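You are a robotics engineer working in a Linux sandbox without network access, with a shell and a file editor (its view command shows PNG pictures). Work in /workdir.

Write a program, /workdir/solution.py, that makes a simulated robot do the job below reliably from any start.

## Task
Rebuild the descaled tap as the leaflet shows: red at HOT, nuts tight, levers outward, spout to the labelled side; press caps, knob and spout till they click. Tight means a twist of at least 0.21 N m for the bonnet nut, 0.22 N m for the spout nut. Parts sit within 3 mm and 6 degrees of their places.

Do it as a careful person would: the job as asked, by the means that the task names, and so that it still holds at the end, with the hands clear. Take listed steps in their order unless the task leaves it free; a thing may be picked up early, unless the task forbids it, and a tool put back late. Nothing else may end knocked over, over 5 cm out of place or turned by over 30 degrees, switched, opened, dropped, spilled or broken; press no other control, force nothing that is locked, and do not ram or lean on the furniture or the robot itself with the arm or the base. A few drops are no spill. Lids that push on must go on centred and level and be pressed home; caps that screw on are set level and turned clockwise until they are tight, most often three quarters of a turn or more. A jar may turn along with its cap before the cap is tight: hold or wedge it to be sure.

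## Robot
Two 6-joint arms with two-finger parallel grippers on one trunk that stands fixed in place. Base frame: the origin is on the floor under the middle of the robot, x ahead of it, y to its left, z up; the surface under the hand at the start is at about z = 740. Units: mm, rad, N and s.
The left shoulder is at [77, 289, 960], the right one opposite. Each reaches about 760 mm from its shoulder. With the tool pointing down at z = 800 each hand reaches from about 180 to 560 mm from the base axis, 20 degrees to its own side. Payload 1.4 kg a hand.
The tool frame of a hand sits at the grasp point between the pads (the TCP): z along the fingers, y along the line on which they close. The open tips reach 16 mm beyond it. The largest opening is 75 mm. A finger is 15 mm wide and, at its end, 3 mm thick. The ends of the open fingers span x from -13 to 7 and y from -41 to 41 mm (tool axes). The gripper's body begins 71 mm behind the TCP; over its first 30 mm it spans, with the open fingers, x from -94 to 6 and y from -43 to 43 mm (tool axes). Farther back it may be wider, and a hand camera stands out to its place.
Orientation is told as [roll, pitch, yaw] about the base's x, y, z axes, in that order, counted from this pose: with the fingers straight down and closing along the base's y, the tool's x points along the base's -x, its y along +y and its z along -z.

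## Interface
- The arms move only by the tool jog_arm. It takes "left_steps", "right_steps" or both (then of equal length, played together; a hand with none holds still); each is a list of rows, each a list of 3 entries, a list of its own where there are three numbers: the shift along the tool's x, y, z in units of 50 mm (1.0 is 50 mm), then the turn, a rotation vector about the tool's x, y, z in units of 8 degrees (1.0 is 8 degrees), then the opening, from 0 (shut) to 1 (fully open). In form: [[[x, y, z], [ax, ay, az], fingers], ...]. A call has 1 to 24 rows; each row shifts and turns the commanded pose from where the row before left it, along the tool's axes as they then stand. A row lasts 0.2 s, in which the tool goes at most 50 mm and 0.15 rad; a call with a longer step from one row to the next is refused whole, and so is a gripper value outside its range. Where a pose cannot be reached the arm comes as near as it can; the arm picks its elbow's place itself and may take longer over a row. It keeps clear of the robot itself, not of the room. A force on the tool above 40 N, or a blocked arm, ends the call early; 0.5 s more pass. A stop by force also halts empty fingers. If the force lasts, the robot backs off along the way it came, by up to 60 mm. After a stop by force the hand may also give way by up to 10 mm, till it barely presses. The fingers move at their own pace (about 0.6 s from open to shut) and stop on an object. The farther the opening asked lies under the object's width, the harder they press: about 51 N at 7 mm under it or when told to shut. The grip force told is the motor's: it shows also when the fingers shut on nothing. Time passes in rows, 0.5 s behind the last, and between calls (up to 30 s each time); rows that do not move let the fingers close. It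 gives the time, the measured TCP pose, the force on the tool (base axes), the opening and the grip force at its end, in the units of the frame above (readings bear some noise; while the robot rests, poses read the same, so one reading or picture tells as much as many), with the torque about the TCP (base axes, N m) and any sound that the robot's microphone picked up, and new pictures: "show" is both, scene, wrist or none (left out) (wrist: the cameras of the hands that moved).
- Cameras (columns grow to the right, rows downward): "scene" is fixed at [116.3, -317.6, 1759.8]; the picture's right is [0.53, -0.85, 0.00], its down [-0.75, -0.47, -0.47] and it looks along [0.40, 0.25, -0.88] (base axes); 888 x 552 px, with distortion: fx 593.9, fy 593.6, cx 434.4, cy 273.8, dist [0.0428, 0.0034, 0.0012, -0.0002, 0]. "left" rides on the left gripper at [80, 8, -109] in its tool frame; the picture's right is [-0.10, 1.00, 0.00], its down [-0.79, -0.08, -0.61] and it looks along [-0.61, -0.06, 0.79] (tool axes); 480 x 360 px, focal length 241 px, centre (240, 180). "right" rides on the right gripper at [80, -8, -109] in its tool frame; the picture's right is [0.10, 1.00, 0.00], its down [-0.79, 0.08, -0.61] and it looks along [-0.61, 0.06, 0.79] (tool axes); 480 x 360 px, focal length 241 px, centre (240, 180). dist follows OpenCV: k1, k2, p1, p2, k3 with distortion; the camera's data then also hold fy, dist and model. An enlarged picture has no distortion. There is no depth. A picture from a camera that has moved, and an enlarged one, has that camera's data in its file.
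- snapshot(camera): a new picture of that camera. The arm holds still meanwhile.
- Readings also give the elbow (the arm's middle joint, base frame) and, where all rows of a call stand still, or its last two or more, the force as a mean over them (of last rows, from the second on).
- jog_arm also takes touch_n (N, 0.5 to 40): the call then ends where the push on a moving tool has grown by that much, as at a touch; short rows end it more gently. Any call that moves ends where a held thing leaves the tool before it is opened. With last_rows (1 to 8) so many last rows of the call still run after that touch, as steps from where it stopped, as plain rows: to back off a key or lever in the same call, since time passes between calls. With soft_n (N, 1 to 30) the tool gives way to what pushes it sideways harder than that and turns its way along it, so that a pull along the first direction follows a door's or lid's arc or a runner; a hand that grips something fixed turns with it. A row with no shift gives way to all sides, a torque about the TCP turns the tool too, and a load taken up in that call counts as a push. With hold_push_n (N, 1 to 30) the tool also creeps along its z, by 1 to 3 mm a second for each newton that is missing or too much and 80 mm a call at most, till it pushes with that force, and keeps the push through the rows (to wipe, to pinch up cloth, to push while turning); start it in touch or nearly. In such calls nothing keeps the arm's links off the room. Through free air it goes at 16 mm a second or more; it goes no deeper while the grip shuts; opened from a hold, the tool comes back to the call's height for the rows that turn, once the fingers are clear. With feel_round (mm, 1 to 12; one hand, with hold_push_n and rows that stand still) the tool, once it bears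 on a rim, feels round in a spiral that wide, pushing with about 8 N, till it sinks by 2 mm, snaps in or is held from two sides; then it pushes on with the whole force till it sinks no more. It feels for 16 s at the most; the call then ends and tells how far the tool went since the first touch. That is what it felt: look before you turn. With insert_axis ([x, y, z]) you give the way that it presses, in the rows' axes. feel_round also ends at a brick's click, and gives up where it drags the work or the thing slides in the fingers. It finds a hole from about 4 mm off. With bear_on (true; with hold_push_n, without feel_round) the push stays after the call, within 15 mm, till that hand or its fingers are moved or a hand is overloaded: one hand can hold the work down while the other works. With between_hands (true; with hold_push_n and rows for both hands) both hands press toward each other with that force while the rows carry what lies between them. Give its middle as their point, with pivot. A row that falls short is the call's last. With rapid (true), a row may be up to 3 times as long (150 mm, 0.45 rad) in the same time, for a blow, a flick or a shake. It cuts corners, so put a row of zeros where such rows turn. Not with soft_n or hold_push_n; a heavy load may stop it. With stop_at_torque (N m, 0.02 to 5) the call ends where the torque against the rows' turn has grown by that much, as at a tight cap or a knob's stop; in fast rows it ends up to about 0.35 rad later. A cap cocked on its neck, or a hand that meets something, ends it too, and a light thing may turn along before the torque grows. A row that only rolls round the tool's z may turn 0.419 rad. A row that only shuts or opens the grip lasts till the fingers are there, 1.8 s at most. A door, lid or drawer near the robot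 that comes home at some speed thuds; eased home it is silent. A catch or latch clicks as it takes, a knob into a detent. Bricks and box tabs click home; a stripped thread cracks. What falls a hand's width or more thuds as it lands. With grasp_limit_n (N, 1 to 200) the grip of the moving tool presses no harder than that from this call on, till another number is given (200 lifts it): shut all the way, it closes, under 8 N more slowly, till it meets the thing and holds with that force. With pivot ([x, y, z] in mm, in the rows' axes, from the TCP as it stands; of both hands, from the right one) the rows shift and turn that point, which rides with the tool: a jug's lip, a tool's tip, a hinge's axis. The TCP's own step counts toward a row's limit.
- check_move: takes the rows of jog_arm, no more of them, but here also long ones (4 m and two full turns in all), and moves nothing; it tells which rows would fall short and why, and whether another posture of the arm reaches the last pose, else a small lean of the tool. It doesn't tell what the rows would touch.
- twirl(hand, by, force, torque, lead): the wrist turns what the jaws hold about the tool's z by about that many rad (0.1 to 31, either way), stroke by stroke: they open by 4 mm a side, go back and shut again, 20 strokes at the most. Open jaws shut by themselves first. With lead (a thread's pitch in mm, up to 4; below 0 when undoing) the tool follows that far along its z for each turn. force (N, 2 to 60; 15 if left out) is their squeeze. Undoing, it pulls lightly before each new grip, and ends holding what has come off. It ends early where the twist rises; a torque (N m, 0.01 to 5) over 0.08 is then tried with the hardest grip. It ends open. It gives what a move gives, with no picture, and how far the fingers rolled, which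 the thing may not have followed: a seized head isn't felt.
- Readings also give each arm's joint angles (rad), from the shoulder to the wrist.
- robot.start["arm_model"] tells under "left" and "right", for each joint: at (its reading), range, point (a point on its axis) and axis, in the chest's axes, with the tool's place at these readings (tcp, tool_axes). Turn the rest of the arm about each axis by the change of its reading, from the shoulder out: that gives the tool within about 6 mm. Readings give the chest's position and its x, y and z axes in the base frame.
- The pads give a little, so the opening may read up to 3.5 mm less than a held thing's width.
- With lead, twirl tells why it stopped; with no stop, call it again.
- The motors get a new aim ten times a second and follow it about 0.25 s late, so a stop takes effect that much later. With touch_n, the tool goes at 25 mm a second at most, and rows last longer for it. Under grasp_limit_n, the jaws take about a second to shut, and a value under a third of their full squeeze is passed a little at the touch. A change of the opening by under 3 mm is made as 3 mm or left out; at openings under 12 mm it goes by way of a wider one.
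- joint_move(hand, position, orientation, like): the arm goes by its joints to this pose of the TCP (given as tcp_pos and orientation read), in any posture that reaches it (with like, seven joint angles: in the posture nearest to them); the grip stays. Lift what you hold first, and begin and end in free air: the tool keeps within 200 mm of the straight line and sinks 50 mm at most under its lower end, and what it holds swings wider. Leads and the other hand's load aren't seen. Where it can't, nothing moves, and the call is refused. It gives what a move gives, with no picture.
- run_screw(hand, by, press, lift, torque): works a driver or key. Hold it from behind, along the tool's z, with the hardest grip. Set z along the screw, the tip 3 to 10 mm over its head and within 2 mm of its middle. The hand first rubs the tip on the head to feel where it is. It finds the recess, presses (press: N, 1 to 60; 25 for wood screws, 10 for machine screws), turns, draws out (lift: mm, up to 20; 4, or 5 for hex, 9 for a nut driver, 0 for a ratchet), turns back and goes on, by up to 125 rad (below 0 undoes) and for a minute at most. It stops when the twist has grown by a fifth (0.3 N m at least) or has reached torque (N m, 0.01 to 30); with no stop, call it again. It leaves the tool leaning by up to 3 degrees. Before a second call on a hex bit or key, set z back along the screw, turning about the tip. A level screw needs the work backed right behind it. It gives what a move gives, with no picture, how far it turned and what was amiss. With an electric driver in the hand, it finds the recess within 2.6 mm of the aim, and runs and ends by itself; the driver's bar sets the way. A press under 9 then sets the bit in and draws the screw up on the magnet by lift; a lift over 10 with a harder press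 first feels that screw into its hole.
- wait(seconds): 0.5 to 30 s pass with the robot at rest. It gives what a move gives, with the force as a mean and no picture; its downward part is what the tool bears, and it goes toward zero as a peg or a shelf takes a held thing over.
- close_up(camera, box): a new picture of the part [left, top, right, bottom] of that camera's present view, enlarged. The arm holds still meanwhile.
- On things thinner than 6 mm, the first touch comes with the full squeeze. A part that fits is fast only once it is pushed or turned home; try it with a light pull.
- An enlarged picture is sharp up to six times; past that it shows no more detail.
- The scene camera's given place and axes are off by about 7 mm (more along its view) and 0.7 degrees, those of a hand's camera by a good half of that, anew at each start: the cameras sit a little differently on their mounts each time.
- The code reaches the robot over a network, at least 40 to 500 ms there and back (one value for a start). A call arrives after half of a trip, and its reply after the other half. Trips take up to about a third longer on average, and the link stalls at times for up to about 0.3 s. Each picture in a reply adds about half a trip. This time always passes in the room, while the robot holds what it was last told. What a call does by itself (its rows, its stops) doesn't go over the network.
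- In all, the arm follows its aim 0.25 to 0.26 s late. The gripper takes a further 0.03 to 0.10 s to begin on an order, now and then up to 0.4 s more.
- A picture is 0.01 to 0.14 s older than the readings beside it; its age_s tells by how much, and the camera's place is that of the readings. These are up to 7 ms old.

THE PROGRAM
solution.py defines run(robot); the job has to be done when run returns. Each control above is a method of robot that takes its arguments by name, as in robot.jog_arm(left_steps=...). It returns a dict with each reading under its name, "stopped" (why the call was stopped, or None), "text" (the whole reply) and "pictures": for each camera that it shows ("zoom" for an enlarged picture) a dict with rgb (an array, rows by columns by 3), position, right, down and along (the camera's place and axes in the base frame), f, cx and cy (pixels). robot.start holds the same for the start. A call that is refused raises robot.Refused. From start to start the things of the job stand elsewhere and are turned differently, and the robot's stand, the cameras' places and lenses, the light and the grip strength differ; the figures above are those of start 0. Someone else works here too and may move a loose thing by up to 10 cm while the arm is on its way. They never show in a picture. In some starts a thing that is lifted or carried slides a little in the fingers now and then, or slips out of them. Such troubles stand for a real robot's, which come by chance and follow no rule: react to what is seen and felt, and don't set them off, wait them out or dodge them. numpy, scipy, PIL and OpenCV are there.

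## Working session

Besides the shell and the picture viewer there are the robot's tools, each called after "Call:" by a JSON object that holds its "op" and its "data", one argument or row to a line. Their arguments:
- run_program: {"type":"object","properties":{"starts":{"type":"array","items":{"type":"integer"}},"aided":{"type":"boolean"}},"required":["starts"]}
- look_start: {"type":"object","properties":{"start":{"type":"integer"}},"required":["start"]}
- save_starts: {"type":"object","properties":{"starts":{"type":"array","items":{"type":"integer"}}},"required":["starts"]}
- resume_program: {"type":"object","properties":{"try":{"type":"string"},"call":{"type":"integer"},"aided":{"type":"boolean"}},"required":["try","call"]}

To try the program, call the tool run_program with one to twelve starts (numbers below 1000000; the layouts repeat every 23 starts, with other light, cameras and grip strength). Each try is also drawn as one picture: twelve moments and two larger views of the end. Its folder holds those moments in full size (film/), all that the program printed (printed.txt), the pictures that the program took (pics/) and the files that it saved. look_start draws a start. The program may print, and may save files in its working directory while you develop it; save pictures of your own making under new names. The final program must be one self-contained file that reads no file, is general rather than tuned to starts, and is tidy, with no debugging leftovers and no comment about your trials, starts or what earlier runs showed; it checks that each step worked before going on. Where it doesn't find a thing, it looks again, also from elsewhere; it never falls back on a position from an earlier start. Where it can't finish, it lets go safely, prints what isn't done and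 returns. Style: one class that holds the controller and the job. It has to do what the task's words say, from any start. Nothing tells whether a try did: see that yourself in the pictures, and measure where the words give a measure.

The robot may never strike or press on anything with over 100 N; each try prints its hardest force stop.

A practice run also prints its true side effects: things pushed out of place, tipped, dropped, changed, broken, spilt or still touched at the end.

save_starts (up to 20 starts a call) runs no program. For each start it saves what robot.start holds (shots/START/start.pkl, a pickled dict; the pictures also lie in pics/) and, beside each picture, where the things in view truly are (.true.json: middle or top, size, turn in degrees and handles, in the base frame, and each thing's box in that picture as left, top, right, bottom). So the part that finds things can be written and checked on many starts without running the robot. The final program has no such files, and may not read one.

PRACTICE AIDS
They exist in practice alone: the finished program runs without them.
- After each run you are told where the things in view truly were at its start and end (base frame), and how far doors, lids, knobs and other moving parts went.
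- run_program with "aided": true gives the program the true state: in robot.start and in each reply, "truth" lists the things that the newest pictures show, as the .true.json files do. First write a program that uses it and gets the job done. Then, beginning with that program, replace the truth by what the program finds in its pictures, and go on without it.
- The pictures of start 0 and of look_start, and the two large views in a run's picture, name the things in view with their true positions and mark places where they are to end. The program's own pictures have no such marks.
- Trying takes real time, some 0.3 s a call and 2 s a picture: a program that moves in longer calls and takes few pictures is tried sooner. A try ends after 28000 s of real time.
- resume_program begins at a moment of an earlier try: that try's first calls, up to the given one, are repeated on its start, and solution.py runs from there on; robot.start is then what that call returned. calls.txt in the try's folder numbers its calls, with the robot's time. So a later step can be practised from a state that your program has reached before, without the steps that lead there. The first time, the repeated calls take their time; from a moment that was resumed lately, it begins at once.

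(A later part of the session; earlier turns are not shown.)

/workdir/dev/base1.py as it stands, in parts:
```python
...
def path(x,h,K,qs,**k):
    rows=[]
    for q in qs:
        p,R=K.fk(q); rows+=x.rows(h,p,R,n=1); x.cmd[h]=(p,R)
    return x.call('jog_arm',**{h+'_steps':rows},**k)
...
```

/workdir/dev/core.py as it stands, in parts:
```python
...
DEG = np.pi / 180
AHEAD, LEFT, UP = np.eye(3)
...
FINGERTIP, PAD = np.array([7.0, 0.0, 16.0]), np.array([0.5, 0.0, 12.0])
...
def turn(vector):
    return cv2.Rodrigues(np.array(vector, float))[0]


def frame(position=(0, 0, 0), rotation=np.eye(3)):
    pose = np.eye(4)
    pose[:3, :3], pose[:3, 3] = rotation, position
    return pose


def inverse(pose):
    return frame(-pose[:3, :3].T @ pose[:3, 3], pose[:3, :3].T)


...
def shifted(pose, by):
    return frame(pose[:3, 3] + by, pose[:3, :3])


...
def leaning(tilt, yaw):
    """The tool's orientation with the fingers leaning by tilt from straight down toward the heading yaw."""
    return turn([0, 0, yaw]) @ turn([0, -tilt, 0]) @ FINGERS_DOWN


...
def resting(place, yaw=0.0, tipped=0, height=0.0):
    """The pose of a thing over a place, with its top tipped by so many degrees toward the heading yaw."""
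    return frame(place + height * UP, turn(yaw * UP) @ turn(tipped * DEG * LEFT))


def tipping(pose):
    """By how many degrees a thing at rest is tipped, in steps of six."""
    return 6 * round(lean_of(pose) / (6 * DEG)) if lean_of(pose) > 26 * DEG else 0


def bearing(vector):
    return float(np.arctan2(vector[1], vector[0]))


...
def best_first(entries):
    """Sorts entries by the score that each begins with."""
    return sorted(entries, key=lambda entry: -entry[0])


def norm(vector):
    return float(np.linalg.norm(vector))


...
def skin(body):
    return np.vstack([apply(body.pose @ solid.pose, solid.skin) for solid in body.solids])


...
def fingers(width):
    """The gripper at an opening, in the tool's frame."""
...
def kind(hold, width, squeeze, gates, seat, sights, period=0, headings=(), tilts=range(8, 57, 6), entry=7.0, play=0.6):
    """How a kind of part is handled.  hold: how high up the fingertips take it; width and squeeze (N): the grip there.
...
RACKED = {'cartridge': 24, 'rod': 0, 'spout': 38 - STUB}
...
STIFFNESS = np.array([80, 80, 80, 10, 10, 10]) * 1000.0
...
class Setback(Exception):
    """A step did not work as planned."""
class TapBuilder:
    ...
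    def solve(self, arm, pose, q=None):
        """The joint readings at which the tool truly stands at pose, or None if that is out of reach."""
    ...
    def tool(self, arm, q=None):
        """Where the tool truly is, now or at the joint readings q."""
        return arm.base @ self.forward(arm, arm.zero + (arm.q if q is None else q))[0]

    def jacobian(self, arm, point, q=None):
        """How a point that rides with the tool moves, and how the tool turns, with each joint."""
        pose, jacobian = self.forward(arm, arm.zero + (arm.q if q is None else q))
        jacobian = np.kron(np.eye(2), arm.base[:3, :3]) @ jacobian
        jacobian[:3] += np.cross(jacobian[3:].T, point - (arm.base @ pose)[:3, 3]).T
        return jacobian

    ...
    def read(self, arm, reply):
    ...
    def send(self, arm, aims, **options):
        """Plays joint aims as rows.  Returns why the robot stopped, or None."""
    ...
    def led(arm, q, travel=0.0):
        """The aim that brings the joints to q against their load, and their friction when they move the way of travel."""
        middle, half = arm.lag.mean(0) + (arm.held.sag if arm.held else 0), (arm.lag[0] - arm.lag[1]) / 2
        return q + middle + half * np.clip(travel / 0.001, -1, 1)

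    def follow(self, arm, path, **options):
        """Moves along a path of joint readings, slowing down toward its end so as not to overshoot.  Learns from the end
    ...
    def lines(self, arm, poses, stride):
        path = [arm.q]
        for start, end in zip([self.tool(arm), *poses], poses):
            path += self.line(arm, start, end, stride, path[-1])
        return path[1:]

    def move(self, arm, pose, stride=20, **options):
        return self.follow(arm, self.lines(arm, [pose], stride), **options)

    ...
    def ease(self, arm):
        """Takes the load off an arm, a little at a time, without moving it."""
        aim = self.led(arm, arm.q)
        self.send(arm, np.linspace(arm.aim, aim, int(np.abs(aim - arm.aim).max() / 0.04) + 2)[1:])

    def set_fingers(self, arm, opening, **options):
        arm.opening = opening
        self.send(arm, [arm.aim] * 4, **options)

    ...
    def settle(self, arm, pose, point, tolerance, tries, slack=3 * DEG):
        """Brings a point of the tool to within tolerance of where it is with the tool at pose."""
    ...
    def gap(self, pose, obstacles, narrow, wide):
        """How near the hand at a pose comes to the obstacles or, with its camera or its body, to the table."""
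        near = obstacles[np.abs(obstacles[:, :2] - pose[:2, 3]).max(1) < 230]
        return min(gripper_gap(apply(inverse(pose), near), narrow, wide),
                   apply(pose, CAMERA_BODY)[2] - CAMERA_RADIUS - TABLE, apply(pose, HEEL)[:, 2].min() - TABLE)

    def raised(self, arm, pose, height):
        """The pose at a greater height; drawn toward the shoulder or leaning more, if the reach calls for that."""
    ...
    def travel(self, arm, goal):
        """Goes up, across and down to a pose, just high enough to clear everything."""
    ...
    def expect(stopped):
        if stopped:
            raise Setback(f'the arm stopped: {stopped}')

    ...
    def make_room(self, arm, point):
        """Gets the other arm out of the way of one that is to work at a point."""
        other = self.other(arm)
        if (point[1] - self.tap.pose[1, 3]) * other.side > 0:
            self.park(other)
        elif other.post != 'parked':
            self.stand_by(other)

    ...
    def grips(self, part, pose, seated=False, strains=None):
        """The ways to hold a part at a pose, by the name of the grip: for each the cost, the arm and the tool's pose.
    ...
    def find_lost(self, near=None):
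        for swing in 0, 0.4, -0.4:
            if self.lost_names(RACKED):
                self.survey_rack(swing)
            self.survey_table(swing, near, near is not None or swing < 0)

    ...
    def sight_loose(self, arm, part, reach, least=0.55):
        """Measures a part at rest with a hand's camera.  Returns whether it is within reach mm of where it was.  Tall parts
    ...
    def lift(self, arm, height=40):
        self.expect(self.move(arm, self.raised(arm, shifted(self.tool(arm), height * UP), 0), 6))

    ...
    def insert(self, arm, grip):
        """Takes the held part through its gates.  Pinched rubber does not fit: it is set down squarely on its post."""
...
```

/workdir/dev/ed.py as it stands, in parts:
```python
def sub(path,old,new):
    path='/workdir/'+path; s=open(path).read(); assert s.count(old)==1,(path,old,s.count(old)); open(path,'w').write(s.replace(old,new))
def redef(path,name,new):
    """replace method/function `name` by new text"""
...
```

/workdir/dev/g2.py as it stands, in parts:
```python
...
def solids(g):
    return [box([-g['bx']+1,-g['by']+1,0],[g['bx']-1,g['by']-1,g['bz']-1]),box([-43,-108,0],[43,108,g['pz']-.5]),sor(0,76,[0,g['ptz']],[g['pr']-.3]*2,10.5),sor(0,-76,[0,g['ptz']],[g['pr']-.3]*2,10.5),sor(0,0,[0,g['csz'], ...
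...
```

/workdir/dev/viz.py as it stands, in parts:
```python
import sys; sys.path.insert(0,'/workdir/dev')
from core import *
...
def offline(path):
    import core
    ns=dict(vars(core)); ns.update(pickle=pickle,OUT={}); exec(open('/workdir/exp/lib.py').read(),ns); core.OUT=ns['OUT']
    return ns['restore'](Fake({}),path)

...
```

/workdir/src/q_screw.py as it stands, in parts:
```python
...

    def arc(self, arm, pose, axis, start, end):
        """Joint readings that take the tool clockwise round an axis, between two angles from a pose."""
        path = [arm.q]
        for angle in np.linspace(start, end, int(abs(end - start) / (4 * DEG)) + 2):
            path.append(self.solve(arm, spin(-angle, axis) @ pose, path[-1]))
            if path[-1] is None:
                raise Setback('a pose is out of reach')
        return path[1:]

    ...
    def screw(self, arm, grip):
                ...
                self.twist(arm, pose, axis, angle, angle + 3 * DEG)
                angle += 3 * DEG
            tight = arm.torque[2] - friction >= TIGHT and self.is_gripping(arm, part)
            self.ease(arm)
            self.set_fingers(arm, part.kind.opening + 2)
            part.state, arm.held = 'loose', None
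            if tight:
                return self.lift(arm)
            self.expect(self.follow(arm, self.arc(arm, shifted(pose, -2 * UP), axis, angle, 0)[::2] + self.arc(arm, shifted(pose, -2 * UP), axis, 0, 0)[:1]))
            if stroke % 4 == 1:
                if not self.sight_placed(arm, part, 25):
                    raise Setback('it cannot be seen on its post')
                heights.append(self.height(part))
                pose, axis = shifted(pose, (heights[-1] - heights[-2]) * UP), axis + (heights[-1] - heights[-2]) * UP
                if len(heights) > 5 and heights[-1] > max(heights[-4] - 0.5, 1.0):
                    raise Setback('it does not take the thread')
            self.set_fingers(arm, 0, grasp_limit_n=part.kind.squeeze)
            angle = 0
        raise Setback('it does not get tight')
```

```bash
cd /workdir && cat dev/sb.py dev/ver.py dev/ed.py; python3 dev/sb.py 6 057_start97 057_start96 057_start99 057_start95 | cut -c1-200 | head -150
```

```text
import sys,re
# show the N lines before each setback
N=int(sys.argv[1])
for run in sys.argv[2:]:
    L=[re.sub(r' +',' ',l.rstrip())[:135] for l in open('/workdir/runs/'+run+'/trace.txt')]
    for i,l in enumerate(L):
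        if l.startswith('== checkpoint f'): print('---',run); print('\n'.join(L[max(0,i-N):i+1]))
import pickle,glob,sys,re,numpy as np
WANT={'trim ring':[(520,y,794) for y in(-24,-100,-176)],'seat washer':[(520,y,801) for y in(-24,-176)],'spout seal':[(520,-100,811)],'red cartridge':[(520,-24,833)],'blue cartridge':[(520,-176,833)],
'bonnet nut':[(520,y,821) for y in(-24,-176)],'spout nut':[(520,-100,818)],'valve bell':[(520,y,819) for y in(-24,-176)],'tap lever':[(520,2,846),(520,-202,846)],'red index cap':[(520,-24,860)],'blue index cap':[(520,-176,860)],
'lift rod':[(553,-100,835)],'rod knob':[(553,-100,882)],'swan neck spout':[(473,-100,894)]}
for r in sorted(glob.glob('/workdir/runs/'+sys.argv[1]+'*'),key=lambda r:int(r.split('start')[1])):
    L=pickle.load(open(r+'/log.pkl','rb'))['log']; T=open(r+'/trace.txt').read(); last={}
    for e in L:
        for x in e['reply'].get('truth') or []:
            for w in WANT.get(x['name'],[]):
                if np.linalg.norm(np.array(x['centre'][:2])-w[:2])<30 and x['centre'][2]>780: last[x['name'],w]=x
    bad=[]
    if last:
      for k,ws in WANT.items():
        for w in ws:
            x=last.get((k,w))
            if not x: bad.append(k+' unseen'); continue
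            d=np.array(x['centre'])-w
            if np.linalg.norm(d)>1.8 or x['tilt']>2: bad.append('%s %s t%d'%(k,d.astype(int).tolist(),x['tilt']))
    sounds=[]; marks=[(int(n),t) for t,n in re.findall(r'== checkpoint (\d+) call (\d+)',T)]
    for e in L:
        for s in re.findall('heard: (.*)',e['reply'].get('text','')):
            step=next((t for n,t in marks if n>=e['n']),'?'); sounds.append('%s:%s'%(step,s[:14]))
    tq=[]
    for blk in re.split(r'\n## ',T):
        tw=[float(x) for x in re.findall(r'twist -?\d+ -?\d+ (-?[\d.]+)',blk)]
        if 'nut' in blk[:12] and len(tw)>3: tq.append('%.2f/%.2f(%d)'%(tw[-1],np.median(tw[:5]),len(tw)))
    f=max(np.linalg.norm(e['reply'][h+'_contact_force']) for e in L for h in('left','right') if h+'_contact_force' in e['reply'])
    print(r.split('_')[1],bad,' '.join(sounds),' '.join(tq),'Fmax %.0f'%f)
def sub(path,old,new):
    path='/workdir/'+path; s=open(path).read(); assert s.count(old)==1,(path,old,s.count(old)); open(path,'w').write(s.replace(old,new))
def redef(path,name,new):
    """replace method/function `name` by new text"""
    import re
    path='/workdir/'+path; L=open(path).read().split('\n')
    i=[k for k,l in enumerate(L) if re.match(r'\s*def %s\('%name,l) and len(l)-len(l.lstrip())<=4]; assert len(i)==1,(name,i); i=i[0]
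    ind=len(L[i])-len(L[i].lstrip()); j=i+1
    while j<len(L) and (not L[j].strip() or len(L[j])-len(L[j].lstrip())>ind): j+=1
    while not L[j-1].strip(): j-=1
    if L[i-1].strip()=='@staticmethod': i-=1
    new=new.strip('\n')
    open(path,'w').write('\n'.join(L[:i]+([new] if new else [])+L[j+(0 if new else 1):]))
--- 057_start97
 dip lead 31 left -0.9 [-2.3 -1.2 1.1]
 held cam [-0.87 -0.8 -0.25] grip change [ 0.07 0.08 -0.05 0.22 0.02 0. ] [0.99]
 gate 80 at -0.3 [ 0.66 -0.01 0. -0.68 -0.12 0. ]
== checkpoint h282 call 282 t 627.0
 placed [ 1.95 0.85 9.65 -20.47 45.78 -8.62] [0.33 0.46 0.34 0.27 0.31 0.71 0.69 0.69 0.36 0.31 0.35 0.35 0.43 0.33 0.32 0.31 0.31 0.43
seal: it does not go home
== checkpoint f284 call 284 t 627.0
--- 057_start97
 gate 80 at -2.1 [-0.05 0.14 0. -0.46 0.7 -0. ]
== checkpoint h525 call 525 t 1003.6
 washer 1.8123787564307912 1.2527629684953678 0.2231435513142097 [-105.68 -68.4 194.88]
== checkpoint 4 call 527 t 1008.4
## washer right tipped 0 ('right', 38, 0) yaw 58 16 call 527
washer: it is not where it was
== checkpoint f532 call 532 t 1025.9
--- 057_start96
 held cam [1.26 0.27 3.66] grip change [ 0.34 0.14 0.02 0.47 -1.32 -0. ] [0.93]
== checkpoint h188 call 188 t 472.4
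 placed [ 0.49 0.47 -0.02 0.14 -0.34 50.42] [0.9 0. ]
== checkpoint 1 call 190 t 472.4
## ring right tipped 0 ('right', 20, 0) yaw -5 15 call 190
ring: it is not where it was
== checkpoint f193 call 193 t 482.7
--- 057_start96
 held cam [ 1.25 -1.63 0.34] grip change [ 0.16 0.35 -0.1 0.43 -0.1 -0. ] [0.78]
== checkpoint h1406 call 1406 t 2819.6
 placed [-0.15 0.09 -0.65 0.14 0.05 0. ] [0.87 0.88 0. ]
== checkpoint 12 call 1408 t 2819.6
## lever right tipped 0 ('right', 38, 5) yaw 26 44 call 1408
lever: it is not where it was
== checkpoint f1411 call 1411 t 2829.7
--- 057_start96
 take 0.35 [ 643.32 -432.06 745.15] [ 2.98 -7.78 13.49 0.03 0.06 -0.53]
 take 0.07 [ 642.88 -432.21 745.01] [-0.31 -3.24 -0.65 0.03 0.14 0.28]
 settled [ 0.61 -0.22 -0.67 1.49 -0.28 -0.04]
 width 23.5 36.8
 [1486] jog_arm stopped in row 7 (right hand): the held thing left the tool; the commanded pose is now the measured one []
lever: the arm stopped: stopped in row 7 (right hand): the held thing left the tool; the commanded pose is now the measured one
== checkpoint f1486 call 1486 t 2985.3
--- 057_start99
 take 0.35 [416.15 127.87 742.76] [-2.33 -2.4 6.84 -0.65 0.46 0.02]
 take 0.07 [416.45 127.23 742.9 ] [ 0.47 1.01 5.95 0.15 -0.09 0.04]
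 settled [-0.11 -0.24 0.58 -0.4 -0.15 -0.3 ]
 [417] jog_arm stopped in row 4 (right hand): the held thing left the tool; the commanded pose is now the measured one []
 width 13.3 0.2
washer: the fingers missed it
== checkpoint f417 call 417 t 874.5
--- 057_start95
 held cam [2.86 0.98 5.49] grip change [-0.21 0.16 -0.14 0.46 0.49 0. ] [0.91]
== checkpoint h587 call 587 t 1031.9
 placed [-0.55 0.46 0.33 1.68 -0.82 45.49] [0.93 0. ]
== checkpoint 7 call 589 t 1031.9
## bonnet nut right tipped 0 ('right', 44, 0) yaw 90 61 call 589
bonnet nut: it is not where it was
== checkpoint f595 call 595 t 1053.7
```

```bash
cd /workdir && ls runs | cut -d_ -f1 | sort | uniq -c; cat dev/slips.py dev/moved.py dev/reach.py; for r in 050 051 052 053 054 056 057; do python3 dev/slips.py $r 2>&1 | cut -c1-170; done; df -h /workdir | tail -1
```

```text
      6 050
      6 051
      6 053
     12 054
     12 056
     12 057
import pickle,glob,sys,numpy as np,re
np.set_printoptions(precision=0,suppress=True,linewidth=200)
for r in sorted(glob.glob('/workdir/runs/'+sys.argv[1]+'*')):
    L=pickle.load(open(r+'/log.pkl','rb'))['log']
    for i,e in enumerate(L):
        s=e['reply'].get('stopped') or ''
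        if 'left the tool' in s:
            hand='left' if 'left_steps' in e['args'] else 'right'; rows=e['args'][hand+'_steps']; prev=[x for x in L[:i] if hand+'_width' in x['reply']]
            k=max(j for j,x in enumerate(prev) if 'grasp_limit_n' in x['args']) if 'grasp_limit_n' not in e['args'] else None
            if k is None: continue
            row=int(re.search(r'row (\d+)',s).group(1))
            print(r[-11:],e['n'],hand,'row',row,'/',len(rows),'calls since grasp',len(prev)-k,'grasp z',prev[k]['reply'][hand+'_tcp_pos'][2],'w',prev[k]['reply'][hand+'_width'],'f',prev[k]['reply'][hand+'_grasp_force'],'from',np.array(prev[-1]['reply'][hand+'_tcp_pos']),'to',np.array(e['reply'][hand+'_tcp_pos']),'dt',round(e['reply']['t']-prev[k]['reply']['t'],1),'step',round(50*np.linalg.norm(rows[row-1][0]),1),re.findall('heard.*',e['reply']['text']))
import pickle,glob,sys,re,numpy as np
for r in sorted(glob.glob('/workdir/runs/'+sys.argv[1]+'*')):
    P=pickle.load(open(r+'/log.pkl','rb')); L=P['log']; T=open(r+'/trace.txt').read()
    picks=[(int(n),name) for name,n in re.findall(r'## (.*?) (?:left|right).* call (\d+)',T)]
    seen={}; out=[]
    for e in [dict(n=0,reply=P['start'])]+L:
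        for x in e['reply'].get('truth') or []:
            c=np.array(x['centre']); k=x['name']
            if c[2]>765: continue
            old=seen.setdefault(k,[])
            if not any(np.linalg.norm(c[:2]-o[:2])<12 for o in old):
                old.append(c); cap={'trim ring':3}.get(k,2 if k in('seat washer','valve bell','tap lever','bonnet nut') else 1)
                cur=[p for p in picks if p[0]<=e['n']]
                if len(old)>cap and not(cur and cur[-1][1].split()[-1] in k and e['n']-cur[-1][0]>8): out.append('%s@%d(%d,%d) during %s+%d'%(k,e['n'],c[0],c[1],cur and cur[-1][1],e['n']-(cur[-1][0] if cur else 0)))
    print(r[-7:],out)
from viz import *
import core,sys
name=sys.argv[1]; run=sys.argv[2] if len(sys.argv)>2 else '056_start73'
b=offline('runs/%s/ck_cal.pkl'%run); part=[p for p in b.parts if p.name==name][0]
for p in b.parts:
    if p.name not in RACKED and p is not part: p.state='lost'
O=b.tap.pose[:3,3]-[520,-100,740]; tree=cKDTree(b.obstacles(part)[b.obstacles(part)[:,2]<790][:,:2])
print(np.round([p.pose[:3,3]-O for p in b.parts if p.name in RACKED]), bearing(b.parts[-1].pose[:3,0])/DEG)
class Stop(Exception): pass
def stop(*a): raise Stop
b.make_room=stop
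ys=list(range(400,-620,-20))
for x in range(760,300,-20):
    s=''
    for y in ys:
        part.pose=resting(np.array([x,y,740.])+O)
        if tree.query(part.pose[:2,3])[0]<part.kind.width/2+1: s+='#'; continue
        if b.grips(part,part.pose): s+='.'; continue
        try: b.drag(part)
        except Stop: s+='d'
        except Setback: s+='X'
    print(x,s,flush=True)
/050_start1 950 right row 7 / 16 calls since grasp 2 grasp z 768.3 w 35.1 f 33.8 from [ 481. -458.  807.] to [ 482. -458.  911.] dt 4.8 step 16.3 []
/050_start2 642 left row 9 / 9 calls since grasp 1 grasp z 756.8 w 31.4 f 40.5 from [458. 290. 757.] to [460. 291. 799.] dt 2.2 step 0.0 []
/053_start2 2427 right row 6 / 22 calls since grasp 4 grasp z 761.5 w 24.0 f 37.7 from [ 591. -445.  801.] to [ 587. -444.  892.] dt 11.6 step 23.7 []
/053_start4 3718 right row 5 / 5 calls since grasp 25 grasp z 761.7 w 21.1 f 36.4 from [526.  -8. 887.] to [527.  -6. 895.] dt 66.9 step 0.0 []
054_start25 887 right row 8 / 17 calls since grasp 2 grasp z 769.0 w 34.6 f 40.0 from [ 429. -497.  804.] to [ 431. -497.  924.] dt 5.5 step 17.0 ['heard: thud, thud']
054_start27 750 left row 6 / 9 calls since grasp 1 grasp z 761.3 w 31.5 f 37.0 from [492. 170. 761.] to [494. 170. 798.] dt 1.8 step 5.8 []
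054_start30 249 right row 5 / 5 calls since grasp 11 grasp z 763.5 w 17.3 f 4.0 from [520. -95. 842.] to [522. -94. 842.] dt 29.7 step 0.0 []
056_start69 291 right row 4 / 9 calls since grasp 2 grasp z 835.8 w 17.2 f 6.2 from [ 519. -100.  836.] to [ 519. -101.  853.] dt 2.1 step 5.7 []
056_start76 467 right row 1 / 6 calls since grasp 7 grasp z 763.5 w 17.0 f 3.0 from [520. -93. 857.] to [520. -93. 857.] dt 20.9 step 8.2 []
056_start77 205 right row 1 / 1 calls since grasp 23 grasp z 760.0 w 17.2 f 2.8 from [ 518. -101.  838.] to [ 518. -101.  839.] dt 52.7 step 18.5 []
056_start79 155 right row 2 / 9 calls since grasp 1 grasp z 847.4 w 21.8 f 16.9 from [518. -95. 847.] to [518. -93. 854.] dt 0.9 step 5.7 []
056_start79 364 right row 9 / 15 calls since grasp 4 grasp z 841.3 w 17.3 f 56.0 from [520. -94. 845.] to [516. -92. 844.] dt 13.2 step 11.0 []
056_start79 645 right row 4 / 9 calls since grasp 1 grasp z 841.6 w 17.5 f 8.5 from [520. -93. 842.] to [520. -93. 861.] dt 1.5 step 5.7 []
57_start102 434 left row 5 / 5 calls since grasp 13 grasp z 762.6 w 13.7 f 4.6 from [ 514. -175.  850.] to [ 513. -175.  845.] dt 34.7 step 0.0 []
57_start102 436 left row 6 / 8 calls since grasp 15 grasp z 762.6 w 13.7 f 4.6 from [ 513. -176.  845.] to [ 511. -172.  878.] dt 37.8 step 5.8 []
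57_start102 442 left row 5 / 5 calls since grasp 19 grasp z 762.6 w 13.7 f 4.6 from [ 512. -174.  845.] to [ 512. -174.  845.] dt 46.7 step 0.0 []
57_start103 1217 right row 6 / 14 calls since grasp 2 grasp z 761.5 w 23.5 f 34.7 from [ 635. -228.  782.] to [ 614. -221.  786.] dt 4.6 step 5.2 []
057_start94 246 right row 6 / 6 calls since grasp 8 grasp z 761.2 w 17.5 f 3.1 from [519. -93. 849.] to [513. -99. 840.] dt 23.9 step 0.0 []
057_start96 1486 right row 7 / 23 calls since grasp 4 grasp z 770.8 w 23.5 f 36.8 from [ 658. -429.  792.] to [ 592. -402.  796.] dt 12.8 step 21.4 []
057_start98 1299 right row 13 / 17 calls since grasp 1 grasp z 807.6 w 42.2 f 36.5 from [ 504. -105.  808.] to [498. -94. 810.] dt 5.2 step 0.3 []
/dev/vda        252G   15G   67G  18% /
```

```bash
cd /workdir && for r in 050 051 052 053 054 056 057; do python3 dev/moved.py $r 2>&1 | cut -c1-170; done
```

```text
_start0 []
_start1 []
_start2 []
_start5 []
_start6 []
_start7 []
_start0 ['red index cap@175(391,-76) during seal+5']
_start1 ['seat washer@117(393,120) during cartridge+16', 'red cartridge@343(410,161) during washer+17', 'red cartridge@344(437,161) during washer+18', 'valve bell@961(399
_start3 ['red index cap@1251(394,-141) during bell+21', 'red index cap@1386(375,-125) during bell+156', 'red index cap@1488(351,-105) during bell+258', 'red index cap@158
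_start4 []
_start8 []
_start9 ['seat washer@336(368,64) during rod+25', 'bonnet nut@336(481,52) during rod+25']
_start0 []
_start2 []
_start3 ['bonnet nut@600(363,144) during bonnet nut+0']
_start4 []
_start6 ['red cartridge@3217(660,258) during rod+13', 'red cartridge@3218(679,276) during rod+14', 'red cartridge@3219(743,233) during rod+15', 'red cartridge@3220(731,20
_start8 []
start23 []
start24 []
start25 []
start26 []
start27 []
start28 ['trim ring@105(411,-249) during ring+5']
start29 []
start30 ['bonnet nut@751(492,251) during bonnet nut+5', 'bonnet nut@752(486,263) during bonnet nut+6']
start31 []
start32 []
start33 []
start34 []
start69 []
start70 []
start71 []
start72 []
start73 ['spout seal@105(506,96) during seal+4']
start74 []
start75 ['seat washer@118(413,120) during seal+15']
start76 []
start77 ['valve bell@100(410,-129) during []+100']
start78 []
start79 []
start80 []
tart100 []
tart101 []
tart102 []
tart103 []
start92 []
start93 []
start94 []
start95 []
start96 ['trim ring@192(385,-228) during ring+2']
start97 ['seat washer@531(345,123) during washer+4']
start98 []
start99 []
```

```bash
cd /workdir && awk '/^## spout nut/{f=1} f' runs/057_start98/trace.txt | sed 's/  */ /g' | cut -c1-130 | grep -n -E "twist|placed|nut" | sed -n 1,75p; python3 - <<'E'
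import pickle,numpy as np
np.set_printoptions(precision=1,suppress=True,linewidth=200)
P=pickle.load(open('/workdir/runs/057_start98/log.pkl','rb'))
for e in P['out']['ends']:
    if 1100<e[0]<1330 and e[1]=='right': print(e[0],e[2],(e[3]-e[4])*1000,e[5]*1000,(e[6]-e[4])*1000,e[7][:3])
E
```

```text
1:## spout nut right tipped 0 ('right', 14, 0) yaw -30 38 call 965
24: twist 0 60 0.07 35.3 
25: placed [ 0.99 0.07 4.11 0.16 -0.15 -0. ] [0.8 0.69 0.81 0.82 0.44 0.65 0.53 0. ]
26: twist 0 60 0.09 35.0 
27: twist 0 60 0.1 34.6 
28: twist 0 60 0.06 34.6 
29: twist 0 60 0.11 34.6 
30: placed [ 0.46 0.21 3.19 0.61 0.27 -0. ] [0.89 0. ]
31: twist 0 60 0.1 34.6 
32: twist 0 60 0.08 34.6 
33: twist 0 60 0.12 34.6 
34: twist 0 60 0.1 34.3 
35: placed [ 0.35 0.14 2.12 0.44 0.29 -0. ] [0.88 0. ]
36: twist 0 60 0.12 34.6 
37: twist 0 60 0.1 34.6 
38: twist 0 60 0.1 34.3 
39: twist 0 60 0.08 34.3 
40: placed [ 0.66 -0.09 1.05 0.64 0.53 -0. ] [0.88 0. ]
41: twist 0 60 0.05 34.3 
42: twist 0 60 0.05 34.3 
43: twist 0 60 0.05 34.3 
44: twist 0 60 0.1 34.3 
45: placed [ 0.39 -0.11 0.09 0.82 0.03 -0. ] [0.93 0. ]
46: twist 0 60 0.12 47.9 
47: twist 0 60 0.15 47.5 
48: twist 0 60 0.14 47.5 
49: twist 0 60 0.12 46.5 
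50: placed [ 0.14 -0.22 -0.09 0.48 -0.26 0. ] [0.93 0. ]
51: twist 0 60 0.14 46.2 
52: twist 0 60 0.23 46.2 
53: twist 0 60 0.14 46.5 
54: twist 0 60 0.17 46.9 
55: placed [-0.34 -0.51 0.05 0.49 -0.34 0. ] [0.94 0. ]
56: twist 0 60 0.13 47.5 
57: twist 0 60 0.16 47.9 
58: twist 0 60 0.02 42.2 
59: twist 0 60 0.15 46.9 
60: placed [-0.33 -0.56 0.25 0.51 -0.59 0. ] [0.89 0. ]
61: twist 0 60 0.2 47.2 
62: twist 0 60 0.05 42.2 
63: twist 0 60 0.14 47.5 
64: twist 0 60 0.17 46.5 
65: placed [ 0.03 -0.7 0.09 0.16 -0.21 0. ] [0.91 0. ]
66: twist 0 60 0.14 46.9 
67: twist 0 60 0.06 46.9 
68: twist 0 60 0.13 46.9 
69: twist 0 60 0.05 42.2 
70: placed [ 0.44 0.06 -0.61 0.87 -0.17 0. ] [0.88 0. ]
71: twist 0 60 0.12 46.5 
72: twist 0 60 0.12 46.9 
73: twist 0 60 0.08 46.5 
74: twist 0 60 0.18 46.5 
75: placed [ 0.84 0.52 -0.9 0.95 -0.54 0.01] [0.88 0. ]
76: twist 0 60 0.12 46.5 
77: twist 0 60 0.16 46.9 
78: twist 0 60 0.18 46.9 
79: twist 0 60 0.04 42.2 
80: placed [ 1.18 0.52 -0.63 1.45 -0.24 0. ] [0.84 0.64 0.49 0.51 0.48 0.49 0.49 0. ]
81: twist 0 60 0.06 44.2 
82: twist 0 60 0.11 46.2 
83: twist 0 60 0.09 41.2 
84: twist 0 60 0.1 41.9 
85: placed [ 1.54 0.92 -1.1 1.56 -0.52 0. ] [0.89 0. ]
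86: twist 0 60 0.05 42.2 
87: twist 0 60 0.06 42.2 
88: twist 0 60 0.14 41.6 
89: twist 0 60 0.13 41.2 
90: placed [ 1.92 1.06 -0.88 1.97 -0.34 -0. ] [0.81 0.6 0.55 0.5 0.54 0.53 0.45 0. ]
92: twist 0 60 0.0 33.7 stopped in row 13 (right hand): the held thing left the tool; the commanded pose is now the measured one
93:spout nut: the arm stopped: stopped in row 13 (right hand): the held thing left the tool; the commanded pose is now the measured o
95: placed [ 0.28 0.03 0.1 0.16 -0.09 -0. ] [0.93 0. ]
102: twist -1 60 0.13 34.6 
103: placed [ 1.7 2.1 -1.16 -0.08 -1.55 -0.61] [0.77 0.73 0.47 0.43 0.35 0.35 0.36 0. ]
105: twist 0 60 -0.26 34.3 stopped in row 4 (right hand): the torque grew by the amount asked; the commanded pose is now the measured 
106: twist 5 8 0.48 34.3 
1104 None [-0.4 19.6 -1.3 -6.8  1.5 -0.6] [  0.3   0.7  -1.3   1.8  -3.1 -16.9] [  2.5  15.4  10.3  14.4 -18.3 -24.3] [-0.5 -0.8 -9. ]
1109 None [-0.1 23.4 -4.5 -1.1 -1.5 -5.5] [  0.3   0.7  -1.3   1.8  -3.1 -16.9] [  2.5  15.4  10.3  14.4 -19.  -24.1] [ -1.6  -0.8 -10. ]
1114 None [-0.1 26.6 -2.4 -5.   0.2 -1.2] [  0.3   0.7  -1.3   1.8  -3.1 -16.9] [  2.5  15.4  10.3  14.4 -18.3 -21.3] [ -1.7  -0.9 -12. ]
1119 None [  1.6  26.6 -11.3  -6.7   3.1   5.1] [  0.3   0.7  -1.3   1.8  -3.1 -16.9] [  2.5  15.4  10.3  14.4 -18.3 -20.7] [ 0.7  0.8 -9.8]
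1126 None [  0.   28.7 -23.9   7.4   0.4  -0.4] [  0.3   0.7  -1.3   1.8  -3.1 -16.9] [  2.5  15.4  10.3  14.4 -19.9 -23.2] [ 0.8  0.2 -7.7]
1131 None [  3.4  33.2 -12.1  28.5   0.3   5.2] [  0.3   0.7  -1.3   1.8  -3.1 -16.9] [  2.5  15.4  17.8  14.4 -20.1 -23. ] [ -8.4  -1.7 -12.6]
1136 None [  0.6  30.3 -10.2   7.2  -1.8  -6.7] [  0.3   0.7  -1.3   1.8  -3.1 -16.9] [  2.5  15.4  17.8  14.4 -20.3 -25.6] [ -3.   -1.  -11.9]
1141 None [  2.   31.9 -15.5  11.9  -3.4   1.4] [  0.3   0.7  -1.3   1.8  -3.1 -16.9] [  2.5  15.4  17.8  14.4 -19.4 -22.3] [ -3.5   0.2 -11.3]
1148 None [  2.1  32.2 -13.   16.4  -2.1  -1.3] [  0.3   0.7  -1.3   1.8  -3.1 -16.9] [  2.5  15.4  17.8  14.4 -17.7 -23. ] [ -5.1  -0.8 -12. ]
1153 None [  1.8  35.9 -15.4  30.1   3.3   5.4] [  0.3   0.7  -1.3   1.8  -3.1 -16.9] [  2.5  15.4  17.8  14.4 -16.6 -22.3] [ -7.8  -2.8 -13. ]
1158 None [  3.4  33.2 -18.9  22.7  -3.5  -3.2] [  0.3   0.7  -1.3   1.8  -3.1 -16.9] [  2.5  15.4  17.8  14.4 -18.2 -25. ] [ -5.4  -0.  -11. ]
1163 None [  3.4  38.9 -22.6  26.8   3.3   1.6] [  0.3   0.7  -1.3   1.8  -3.1 -16.9] [  2.5  15.4  17.8  14.4 -16.5 -23.4] [ -5.8  -1.3 -12.7]
1170 None [  4.8  34.2 -12.9  36.3   1.4   6.3] [  0.3   0.7  -1.3   1.8  -3.1 -16.9] [  2.5  15.4  17.8  14.4 -18.1 -24.2] [-10.4  -1.9 -12.8]
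1175 None [  4.1  40.6 -27.1  15.5  -4.1  -5.6] [  0.3   0.7  -1.3   1.8  -3.1 -16.9] [  2.5  15.4  17.8  14.4 -18.8 -27.3] [ -2.8   1.4 -12.5]
1180 None [  4.9  44.8 -36.4  25.9  -0.2  -2.1] [  0.3   0.7  -1.3   1.8  -3.1 -16.9] [  2.5  15.4  17.8  14.4 -16.8 -24.5] [ -3.3   1.1 -12.2]
1185 None [  4.2  44.3 -30.3  27.4   5.4   6.3] [  0.3   0.7  -1.3   1.8  -3.1 -16.9] [  2.5  15.4  17.8  14.4 -16.7 -23.5] [ -4.9  -0.6 -13.4]
1192 None [  5.1  40.4 -23.6  37.    3.3   3.5] [  0.3   0.7  -1.3   1.8  -3.1 -16.9] [  2.5  15.4  17.8  14.4 -19.3 -26.6] [ -8.4  -1.4 -13.1]
1197 None [  5.7  44.9 -32.3  40.1  -1.8  -6.9] [  0.3   0.7  -1.3   1.8  -3.1 -16.9] [  2.5  15.4  17.8  14.4 -21.  -28.4] [ -7.7  -0.3 -13.1]
1202 None [  6.5  42.5 -27.4  49.    3.3  10.8] [  0.3   0.7  -1.3   1.8  -3.1 -16.9] [  2.5  15.4  17.8  14.4 -20.1 -24.9] [-10.9  -1.4 -13. ]
1207 None [  6.9  45.1 -31.9  54.4   3.2   3.3] [  0.3   0.7  -1.3   1.8  -3.1 -16.9] [  2.5  15.3  17.8  14.4 -21.7 -30.3] [-11.2  -1.6 -13.1]
1214 None [  5.1  44.6 -34.2  53.    1.5   3.4] [  0.3   0.7  -1.3   1.8  -3.1 -16.9] [  2.5  15.3  17.8  14.4 -23.3 -31.9] [-10.1  -1.7 -12.4]
1219 None [  5.8  44.6 -34.6  55.    1.2  -2.1] [  0.3   0.7  -1.3   1.8  -3.1 -16.9] [  2.5  15.3  17.8  14.4 -24.1 -33.6] [-10.4  -1.7 -12.3]
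1224 None [  7.   45.5 -36.2  55.2   1.4  -0.7] [  0.3   0.7  -1.3   1.8  -3.1 -16.9] [  2.5  15.3  17.8  14.4 -24.7 -32.6] [-10.4  -1.1 -12.3]
1229 None [  5.   47.7 -40.8  58.5  -3.5  -5.7] [  0.3   0.7  -1.3   1.8  -3.1 -16.9] [  2.5  15.3  17.8  14.4 -25.4 -32.3] [-10.1  -1.3 -12.2]
1236 None [  6.8  45.2 -36.9  56.9   1.5  -0.8] [  0.3   0.7  -1.3   1.8  -3.1 -16.9] [  2.5  15.3  17.8  14.4 -23.7 -29.4] [-10.5  -1.3 -12. ]
1241 None [  8.8  47.1 -39.1  56.   10.1   6.6] [  0.3   0.7  -1.3   1.8  -3.1 -16.9] [  2.5  15.3  17.8  14.4 -24.4 -29.1] [-10.   -1.2 -12.3]
1246 None [  6.6  52.  -48.9  71.1   3.3   0.1] [  0.3   0.7  -1.3   1.8  -3.1 -16.9] [  2.5  15.3  17.8  14.4 -29.4 -32.3] [-11.4  -2.  -12.1]
1251 None [  6.8  49.  -43.8  57.3   3.4   1.3] [  0.3   0.7  -1.3   1.8  -3.1 -16.9] [  2.5  15.3  17.8  14.4 -31.1 -32.4] [ -9.3  -1.  -12.1]
1258 None [  7.2  47.4 -38.   65.6   4.8   1.3] [  0.3   0.7  -1.3   1.8  -3.1 -16.9] [  2.5  15.3  17.8  14.4 -32.8 -33. ] [-12.4  -2.4 -12.6]
1263 None [  9.   51.2 -45.1  70.6   9.7  10.2] [  0.3   0.7  -1.3   1.8  -3.1 -16.9] [  2.5  15.3  17.8  14.4 -35.2 -33.7] [-12.5  -1.9 -12.6]
1268 None [ 10.1  52.3 -46.2  69.5  10.8 -10. ] [  0.3   0.7  -1.3   1.8  -3.1 -16.9] [  2.5  15.3  17.8  14.4 -40.1 -38.8] [-11.7  -2.1 -12.9]
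1273 None [  5.2  52.3 -47.9  65.8  -1.5   1.4] [  0.3   0.7  -1.3   1.8  -3.1 -16.9] [  2.5  15.3  17.8  14.4 -45.5 -33.8] [-10.6  -1.5 -12.5]
1280 None [  7.3  52.4 -51.1  67.    3.1   3.4] [  0.3   0.7  -1.3   1.8  -3.1 -16.9] [  2.5  15.2  17.8  14.4 -44.7 -34.5] [-10.2  -0.9 -11.8]
1285 None [  7.6  51.8 -47.4  74.2   1.8   2.7] [  0.3   0.7  -1.3   1.8  -3.1 -16.9] [  2.5  15.2  17.8  14.4 -46.3 -36.2] [-12.9  -1.7 -12.3]
1290 None [  7.2  56.  -56.3  85.    1.5   3.2] [  0.3   0.7  -1.3   1.8  -3.1 -16.9] [  2.5  15.2  17.8  14.4 -47.2 -37.6] [-13.5  -2.2 -12. ]
1295 None [  8.7  61.3 -65.1 100.    4.1   7.9] [  0.3   0.7  -1.3   1.8  -3.1 -16.9] [  2.5  15.2  17.8  14.4 -47.9 -39.2] [-15.6  -2.6 -12.1]
1302 None [-0.3  4.  35.1  1.5 -2.  -4.7] [ -0.   -0.3 -10.7  11.1  -0.   -0. ] [  0.6 -18.7  17.8  14.4 -16.  -14.8] [-8.8 -3.8 -9.6]
1305 None [  1.7 -14.2  -4.    6.7 -25.  -15.4] [0. 0. 0. 0. 0. 0.] [  0.8  -8.   10.6  -3.8 -16.  -14.1] [1.  4.3 5.9]
1309 None [ -2.9  -6.1  -4.6  -1.2 -15.1 -18.4] [  0.    3.1  14.5 -17.7   0.    0. ] [  1.   26.6  11.  -21.3 -15.5 -12.8] [2.1 1.2 4.4]
1311 None [-1.7 -2.7 -4.9  2.1 -0.  -6.5] [ 0.7  1.9  7.  -9.2  1.6  1.9] [  4.4  29.6  11.  -20.6  18.   15. ] [ 1.7 -0.5  2.6]
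1313 None [ 0.2 -4.1  1.8 -1.4  3.3 -3.3] [  0.8   6.4   7.6 -10.4   1.9   1.8] [  5.   29.6  13.4 -21.7  18.   15. ] [ 0.6 -0.4  1.5]
1325 None [  3.9   2.3   4.4  -4.  -31.5 -24.3] [ -0.8   0.6  -1.3   1.9  -6.4 -17.1] [ -3.2  16.5   3.1  13.7 -50.  -43.1] [-2.9  5.4 -2. ]
```

```bash
cd /workdir && cat > dev/se.py <<'E'
import pickle,numpy as np,glob,sys,re
np.set_printoptions(precision=1,suppress=True,linewidth=200)
for r in sorted(glob.glob('/workdir/runs/'+sys.argv[1]+'*')):
    P=pickle.load(open(r+'/log.pkl','rb')); T=open(r+'/trace.txt').read(); L={e['n']:e for e in P['log']}
    ck={t:int(n) for t,n in re.findall(r'== checkpoint (\d+) call (\d+)',T)}; s=''
    for k in 8,9,10:
        if str(k) not in ck: continue
        E=np.array([e[7][:3] for e in P['out']['ends'] if ck[str(k-1)]<e[0]<ck[str(k)] and e[1]=='right' and e[2] is None and abs(e[5][5])>0.008 and abs(e[5][1])<0.003])
        if len(E): s+=' | n%d med %s z %.0f..%.0f xy %.0f'%(len(E),np.median(E,0),E[:,2].min(),E[:,2].max(),np.abs(E[:,:2]).max())
    print(r[-3:],s)
E
python3 dev/se.py 057; python3 dev/se.py 056
```

```text
100  | n17 med [ 0.4 -1.8 -3.2] z -8..4 xy 3 | n17 med [-3.1  0.5  0.8] z -1..2 xy 4
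101  | n17 med [-0.5 -0.5  0.9] z -0..5 xy 3 | n17 med [-3.2  3.2 -3.6] z -6..-2 xy 5
102  | n17 med [-3.8 -2.  -1.3] z -3..-0 xy 5 | n17 med [-0.9 -1.7  4. ] z 2..6 xy 4 | n18 med [-0.2 -0.7  6.1] z 0..7 xy 3
103  | n17 med [-1.5  3.7  3.2] z -1..6 xy 4 | n17 med [ 0.9 -2.8  0.1] z -1..4 xy 5 | n17 med [-4.4  4.3  3.5] z 2..8 xy 7
t92  | n17 med [ 2.6  1.7 -0.8] z -4..1 xy 5 | n17 med [ 0.5 -1.1  0.1] z -1..1 xy 2 | n18 med [-3.2  2.7  3.2] z 1..6 xy 7
t93  | n17 med [1.  0.2 5.1] z 2..9 xy 4 | n18 med [ 2.4 -1.2  3. ] z 1..6 xy 4
t94  | n17 med [2.7 3.5 3.8] z 3..5 xy 7 | n17 med [-0.6 -0.3  3. ] z 2..5 xy 2 | n17 med [-0.1 -0.7  1.8] z -1..9 xy 5
t95  | n17 med [ 3.3 -2.5  7.3] z 5..10 xy 5 | n18 med [1.4 1.4 5.1] z 2..10 xy 4
t96  | n17 med [ 1.  -1.9  0.2] z -1..2 xy 4 | n18 med [ 0.4 -1.2  0.3] z -0..2 xy 2
t97  | n17 med [-0.8 -3.4  3. ] z 1..5 xy 5 | n17 med [0.1 9.5 2.1] z 0..3 xy 11
t98  | n17 med [3.6 0.2 1.5] z -2..5 xy 6 | n54 med [ -4.2  -1.2 -12. ] z -13..4 xy 16
t99  | n17 med [1.5 0.4 1. ] z -0..3 xy 3 | n17 med [-1.7 -2.4 -1.8] z -6..3 xy 5
t69 
t70 
t71 
t72 
t73 
t74 
t75 
t76 
t77 
t78 
t79 
t80 
```

```bash
cd /workdir && python3 - <<'E'
import sys; sys.path.insert(0,'/workdir/dev')
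from ed import *
sub('src/q_screw.py',"""            self.expect(self.follow(arm, self.arc(arm, shifted(pose, -2 * UP), axis, angle, 0)[::2] + self.arc(arm, shifted(pose, -2 * UP), axis, 0, 0)[:1]))
""","""            back = shifted(pose, -2 * UP)
            self.expect(self.follow(arm, self.arc(arm, back, axis, angle, 0, 8 * DEG)))
            self.settle(arm, back, FINGERTIP, (3.5, 3.5, 3), 3, 5 * DEG)
""")
sub('src/q_screw.py',"def arc(self, arm, pose, axis, start, end):","def arc(self, arm, pose, axis, start, end, stride=4 * DEG):")
sub('src/q_screw.py',"int(abs(end - start) / (4 * DEG)) + 2","int(abs(end - start) / stride) + 2")
sub('src/q_screw.py',"""            self.set_fingers(arm, 0, grasp_limit_n=part.kind.squeeze)
            angle = 0
""","""            self.set_fingers(arm, 0, grasp_limit_n=part.kind.squeeze)
            if abs(arm.width - part.width) > 5:
                raise Setback('the fingers missed it')
            angle = 0
""")
E
cat dev/viz.py | head -60; cat exp/inj.py; cat dev/go.sh
```

```text
import sys; sys.path.insert(0,'/workdir/dev')
from core import *
from common import mosaic, plots, load_pic
import pickle, time, glob, json
np.set_printoptions(precision=2,suppress=True,linewidth=200)
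class Fake:
    def __init__(s,start): s.start=start
def bright(rgb): 
    g=np.median(rgb); return np.clip(255*(rgb/255.)**(np.log(.5)/np.log(max(g,20)/255)),0,255).astype(np.uint8)
def over(view,edges=(),k=1,cols=((0,255,0),(255,0,255),(255,255,0)),text='',crop=None,flip=False):
    im=cv2.resize(bright(view.rgb),None,fx=k,fy=k,interpolation=cv2.INTER_CUBIC)
    for e,c in zip(edges,cols*9):
        for u in project(view,e[:,:3]):
            x,y=((u+.5)*k-.5).round().astype(int)
            if 0<x<im.shape[1] and 0<y<im.shape[0]: im[y-1:y+1,x-1:x+1]=c
    if crop is not None:
        u=((project(view,crop[0])+.5)*k).astype(int); h=crop[1]; im=np.pad(im,((h,h),(h,h),(0,0))); u=np.clip(u,0,[im.shape[1]-2*h,im.shape[0]-2*h]); im=im[u[1]:u[1]+2*h,u[0]:u[0]+2*h].copy()
    if flip: im=im[::-1,::-1].copy()
    cv2.putText(im,text,(4,14),0,.5,(255,255,255),1,cv2.LINE_AA); return im
def offline(path):
    import core
    ns=dict(vars(core)); ns.update(pickle=pickle,OUT={}); exec(open('/workdir/exp/lib.py').read(),ns); core.OUT=ns['OUT']
    return ns['restore'](Fake({}),path)

def pic_files(run):
    return sorted((f for f in glob.glob(run+'/pics/*.png') if not f.split('/')[-1].startswith('000_')),key=lambda f:int(f.split('/')[-1].split('_')[0]))
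def attach(run,v,files={}):
    if not hasattr(v,'rgb'):
        if run not in files: files[run]=pic_files(run)
        v.rgb=load_pic(files[run][v.pic])['rgb']
    return v
def full(run,v):
    attach(run,v); w=TapBuilder.make_view(dict(rgb=v.rgb,f=v.f,cx=v.centre[0]+.5,cy=v.centre[1]+.5),v.pose); w.grain=v.grain; return w
def truth_near(b,point,tag):
    v=b.look(None,point,260); tr=b.robot.log[-1]['reply'].get('truth') or []
    tr=tr['things'] if isinstance(tr,dict) else tr
    odd=[(t['name'],t['centre'],t['yaw'],t['tilt']) for t in tr if t.get('tilt',0)>10 or norm(np.array(t['centre'][:2])-point[:2])<45]
    print('   TRUTH',tag,odd); OUT.setdefault('drops',[]).append((b.robot.n,tag,point,tr,slim(v)))
def main(spy):
    b=TapBuilder(spy); st=Record(i=-1,drops=None); _fetch,_fit=b.fetch,b.fit
    def fetch(part):
        _fetch(part)
        if st.i in st.drops:
            st.drops.remove(st.i); rng=st.rng; arm=part.route[0]; print('=== drop test',part.name,'call',spy.n,'t',spy.last['t'])
            h=rng.uniform(0,90); way=unit((part.seat[:3,3]-b.tool(arm)[:3,3])*[1,1,0])*rng.uniform(0,.4)+UP
            goal=b.raised(arm,shifted(b.tool(arm),(h+(20 if part.name in RACKED else 0))*way),0); b.move(arm,goal)
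            arm.opening=max(arm.width,part.kind.width)+3.2; b.move(arm,b.raised(arm,shifted(goal,20*way),0),8)
            print('   dropped from',b.tool(arm)[:3,3]-TABLE*UP); arm.opening=0; b.set_fingers(arm,0)
            truth_near(b,b.tool(arm)[:3,3]*[1,1,0]+TABLE*UP,part.name+' dropped'); raise Setback('DROP')
    def fit(*step):
        if st.drops is None:
            st.rng=np.random.default_rng(int(abs(b.tap.pose[0,3])*1000)%100000)
            st.drops=[int(st.rng.choice(c)) for c in DROPS]
        st.i+=1
        try: _fit(*step)
        except Exception as s:
            print('FAILED',step,s)
            if not isinstance(s,Setback): traceback.print_exc(file=__import__('sys').stdout)
            for a in b.arms:
                if a.held: b.withdraw(a)
            for p in b.parts:
                if (p.name,p.colour)==step[:2] and p.state=='lost': p.state='gone'; p.pose=frame([2000,0,0]); break
    b.fetch,b.fit=fetch,fit; b.run()
DROPS=[(6,7),(8,9,10,10),(11,12,13,15,16,15),(17,17,18)]
#!/bin/bash
# go.sh RUN TAG FIRST LAST
cd /workdir
cat > exp/m.py <<X
def main(spy):
    b=restore(spy,'/workdir/runs/$1/ck_$2.pkl')
    for i in range($3,$4):
        fit_simple(b,STEPS[i]); save(b,str(i))
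X
dev/mk.sh exp/lib.py exp/e4.py exp/m.py && grep "== checkpoint $2 " runs/$1/printed.txt
```

```bash
cd /workdir && python3 - <<'E'
import sys; sys.path.insert(0,'/workdir/dev')
from ed import *
redef('src/q_handle.py','drag','''
    def plan_drag(self, part, top):
        """How to draw a part nearer by its top: the arm, the tool's pose, the pull, and the shift by which the hand
        leaves.  Under an overhang, the hand leans sideways and leaves along its fingers."""
        obstacles, options = self.obstacles(part), []
        tree, shares = cKDTree(obstacles[:, :2]), np.linspace(0, 1, 5)[:, None]
        for arm, tilt, swing, roll, aside in product(self.arms, (20, 32, 44, 50), (0, -20, 20, -40, 40), (0, -45, 45),
                                                     range(-60, 61, 20)):
            heading = bearing(top - arm.points[0])
            pose = frame(top, leaning(tilt * DEG, heading + swing * DEG) @ turn(roll * DEG * AHEAD)) @ frame(-FINGERTIP)
            pull, out = -65 * turn((heading + aside * DEG) * UP)[:, 0], -120 * pose[:3, 2] if roll else 35 * UP
            room = min(tree.query((top + shares[1:] * pull)[:, :2])[0].min(), 35)
            awkward = (abs(aside) + abs(swing) + tilt / 2 + 3 * abs(roll) + norm(top - arm.points[0])) / 10
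            options.append((room - awkward, arm, pose, pull, out))
        for _, arm, pose, pull, out in best_first(options):
            way = np.vstack([shares * out, out + 160 * shares[1:] * UP])
            if all(self.gap(shifted(pose, by), obstacles, 0, 0) > 2 for by in [*way, *(shares * pull), *(way + pull)]) \\
                    and self.solve(arm, shifted(pose, 8 * UP)) is not None:
                return arm, pose, pull, out
        raise Setback('no grip reaches it')

    def drag(self, part):
        """Draws a part that no grip reaches toward an arm, with the fingertips on its top."""
        if tipping(part.pose) % 180 or part.name in RACKED:
            raise Setback('no grip reaches it')
        points = skin(Record(pose=part.pose, solids=part.solids[:1]))
        top = np.r_[points[:, :2].mean(0), points[:, 2].max()]
        arm, pose, pull, out = self.plan_drag(part, top)
        relative, arm.opening = inverse(part.pose) @ pose, 0
        self.make_room(arm, top)
        self.travel(arm, self.raised(arm, shifted(pose, out), 0))
        if self.sight_loose(arm, part, 16):
            pose = part.pose @ relative
            self.expect(self.move(arm, self.raised(arm, shifted(pose, 6 * UP), 0), 5))
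            path = self.lines(arm, [shifted(pose, share * pull) for share in np.linspace(0.02, 1, 6)], 5)
            aims = [self.led(arm, q, q - before) - 5 * self.jacobian(arm, top, q)[2] / STIFFNESS
                    for before, q in zip([arm.q, *path], path)]
            self.send(arm, aims + aims[-1:])
            self.ease(arm)
            self.lift(arm, 12)
            self.expect(self.move(arm, self.raised(arm, shifted(self.tool(arm), out), 0), 7))
        part.state = 'lost'
        self.find_lost(top + pull)
''')
E
dev/mk.sh && cat > dev/reach.py <<'E'
from viz import *
import core,sys
name=sys.argv[1]; run=sys.argv[2] if len(sys.argv)>2 else '056_start73'
b=offline('runs/%s/ck_cal.pkl'%run); part=[p for p in b.parts if p.name==name][0]
for p in b.parts:
    if p.name not in RACKED and p is not part: p.state='lost'
O=b.tap.pose[:3,3]-[520,-100,740]; tree=cKDTree(b.obstacles(part)[b.obstacles(part)[:,2]<790][:,:2])
ys=list(range(400,-620,-20)); t0=time.time()
for x in range(760,400,-20):
    s=''
    for y in ys:
        part.pose=resting(np.array([x,y,740.])+O)
        if tree.query(part.pose[:2,3])[0]<part.kind.width/2+1: s+='#'; continue
        if b.grips(part,part.pose): s+='.'; continue
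        top=part.pose[:3,3]+part.solids[0].high[2]*UP
        try: r=b.plan_drag(part,top); s+='d' if r[3][2]==35 else 's'
        except Setback: s+='X'
    print(x,s,round(time.time()-t0),flush=True)
E
(python3 dev/reach.py seal > /tmp/r1.txt &  python3 dev/reach.py ring > /tmp/r2.txt; wait); cat /tmp/r1.txt /tmp/r2.txt
```

```text
Still running in the background as job /tmp/bash_jobs.1000/c6fb0f563ff5 (pid 14755).
```

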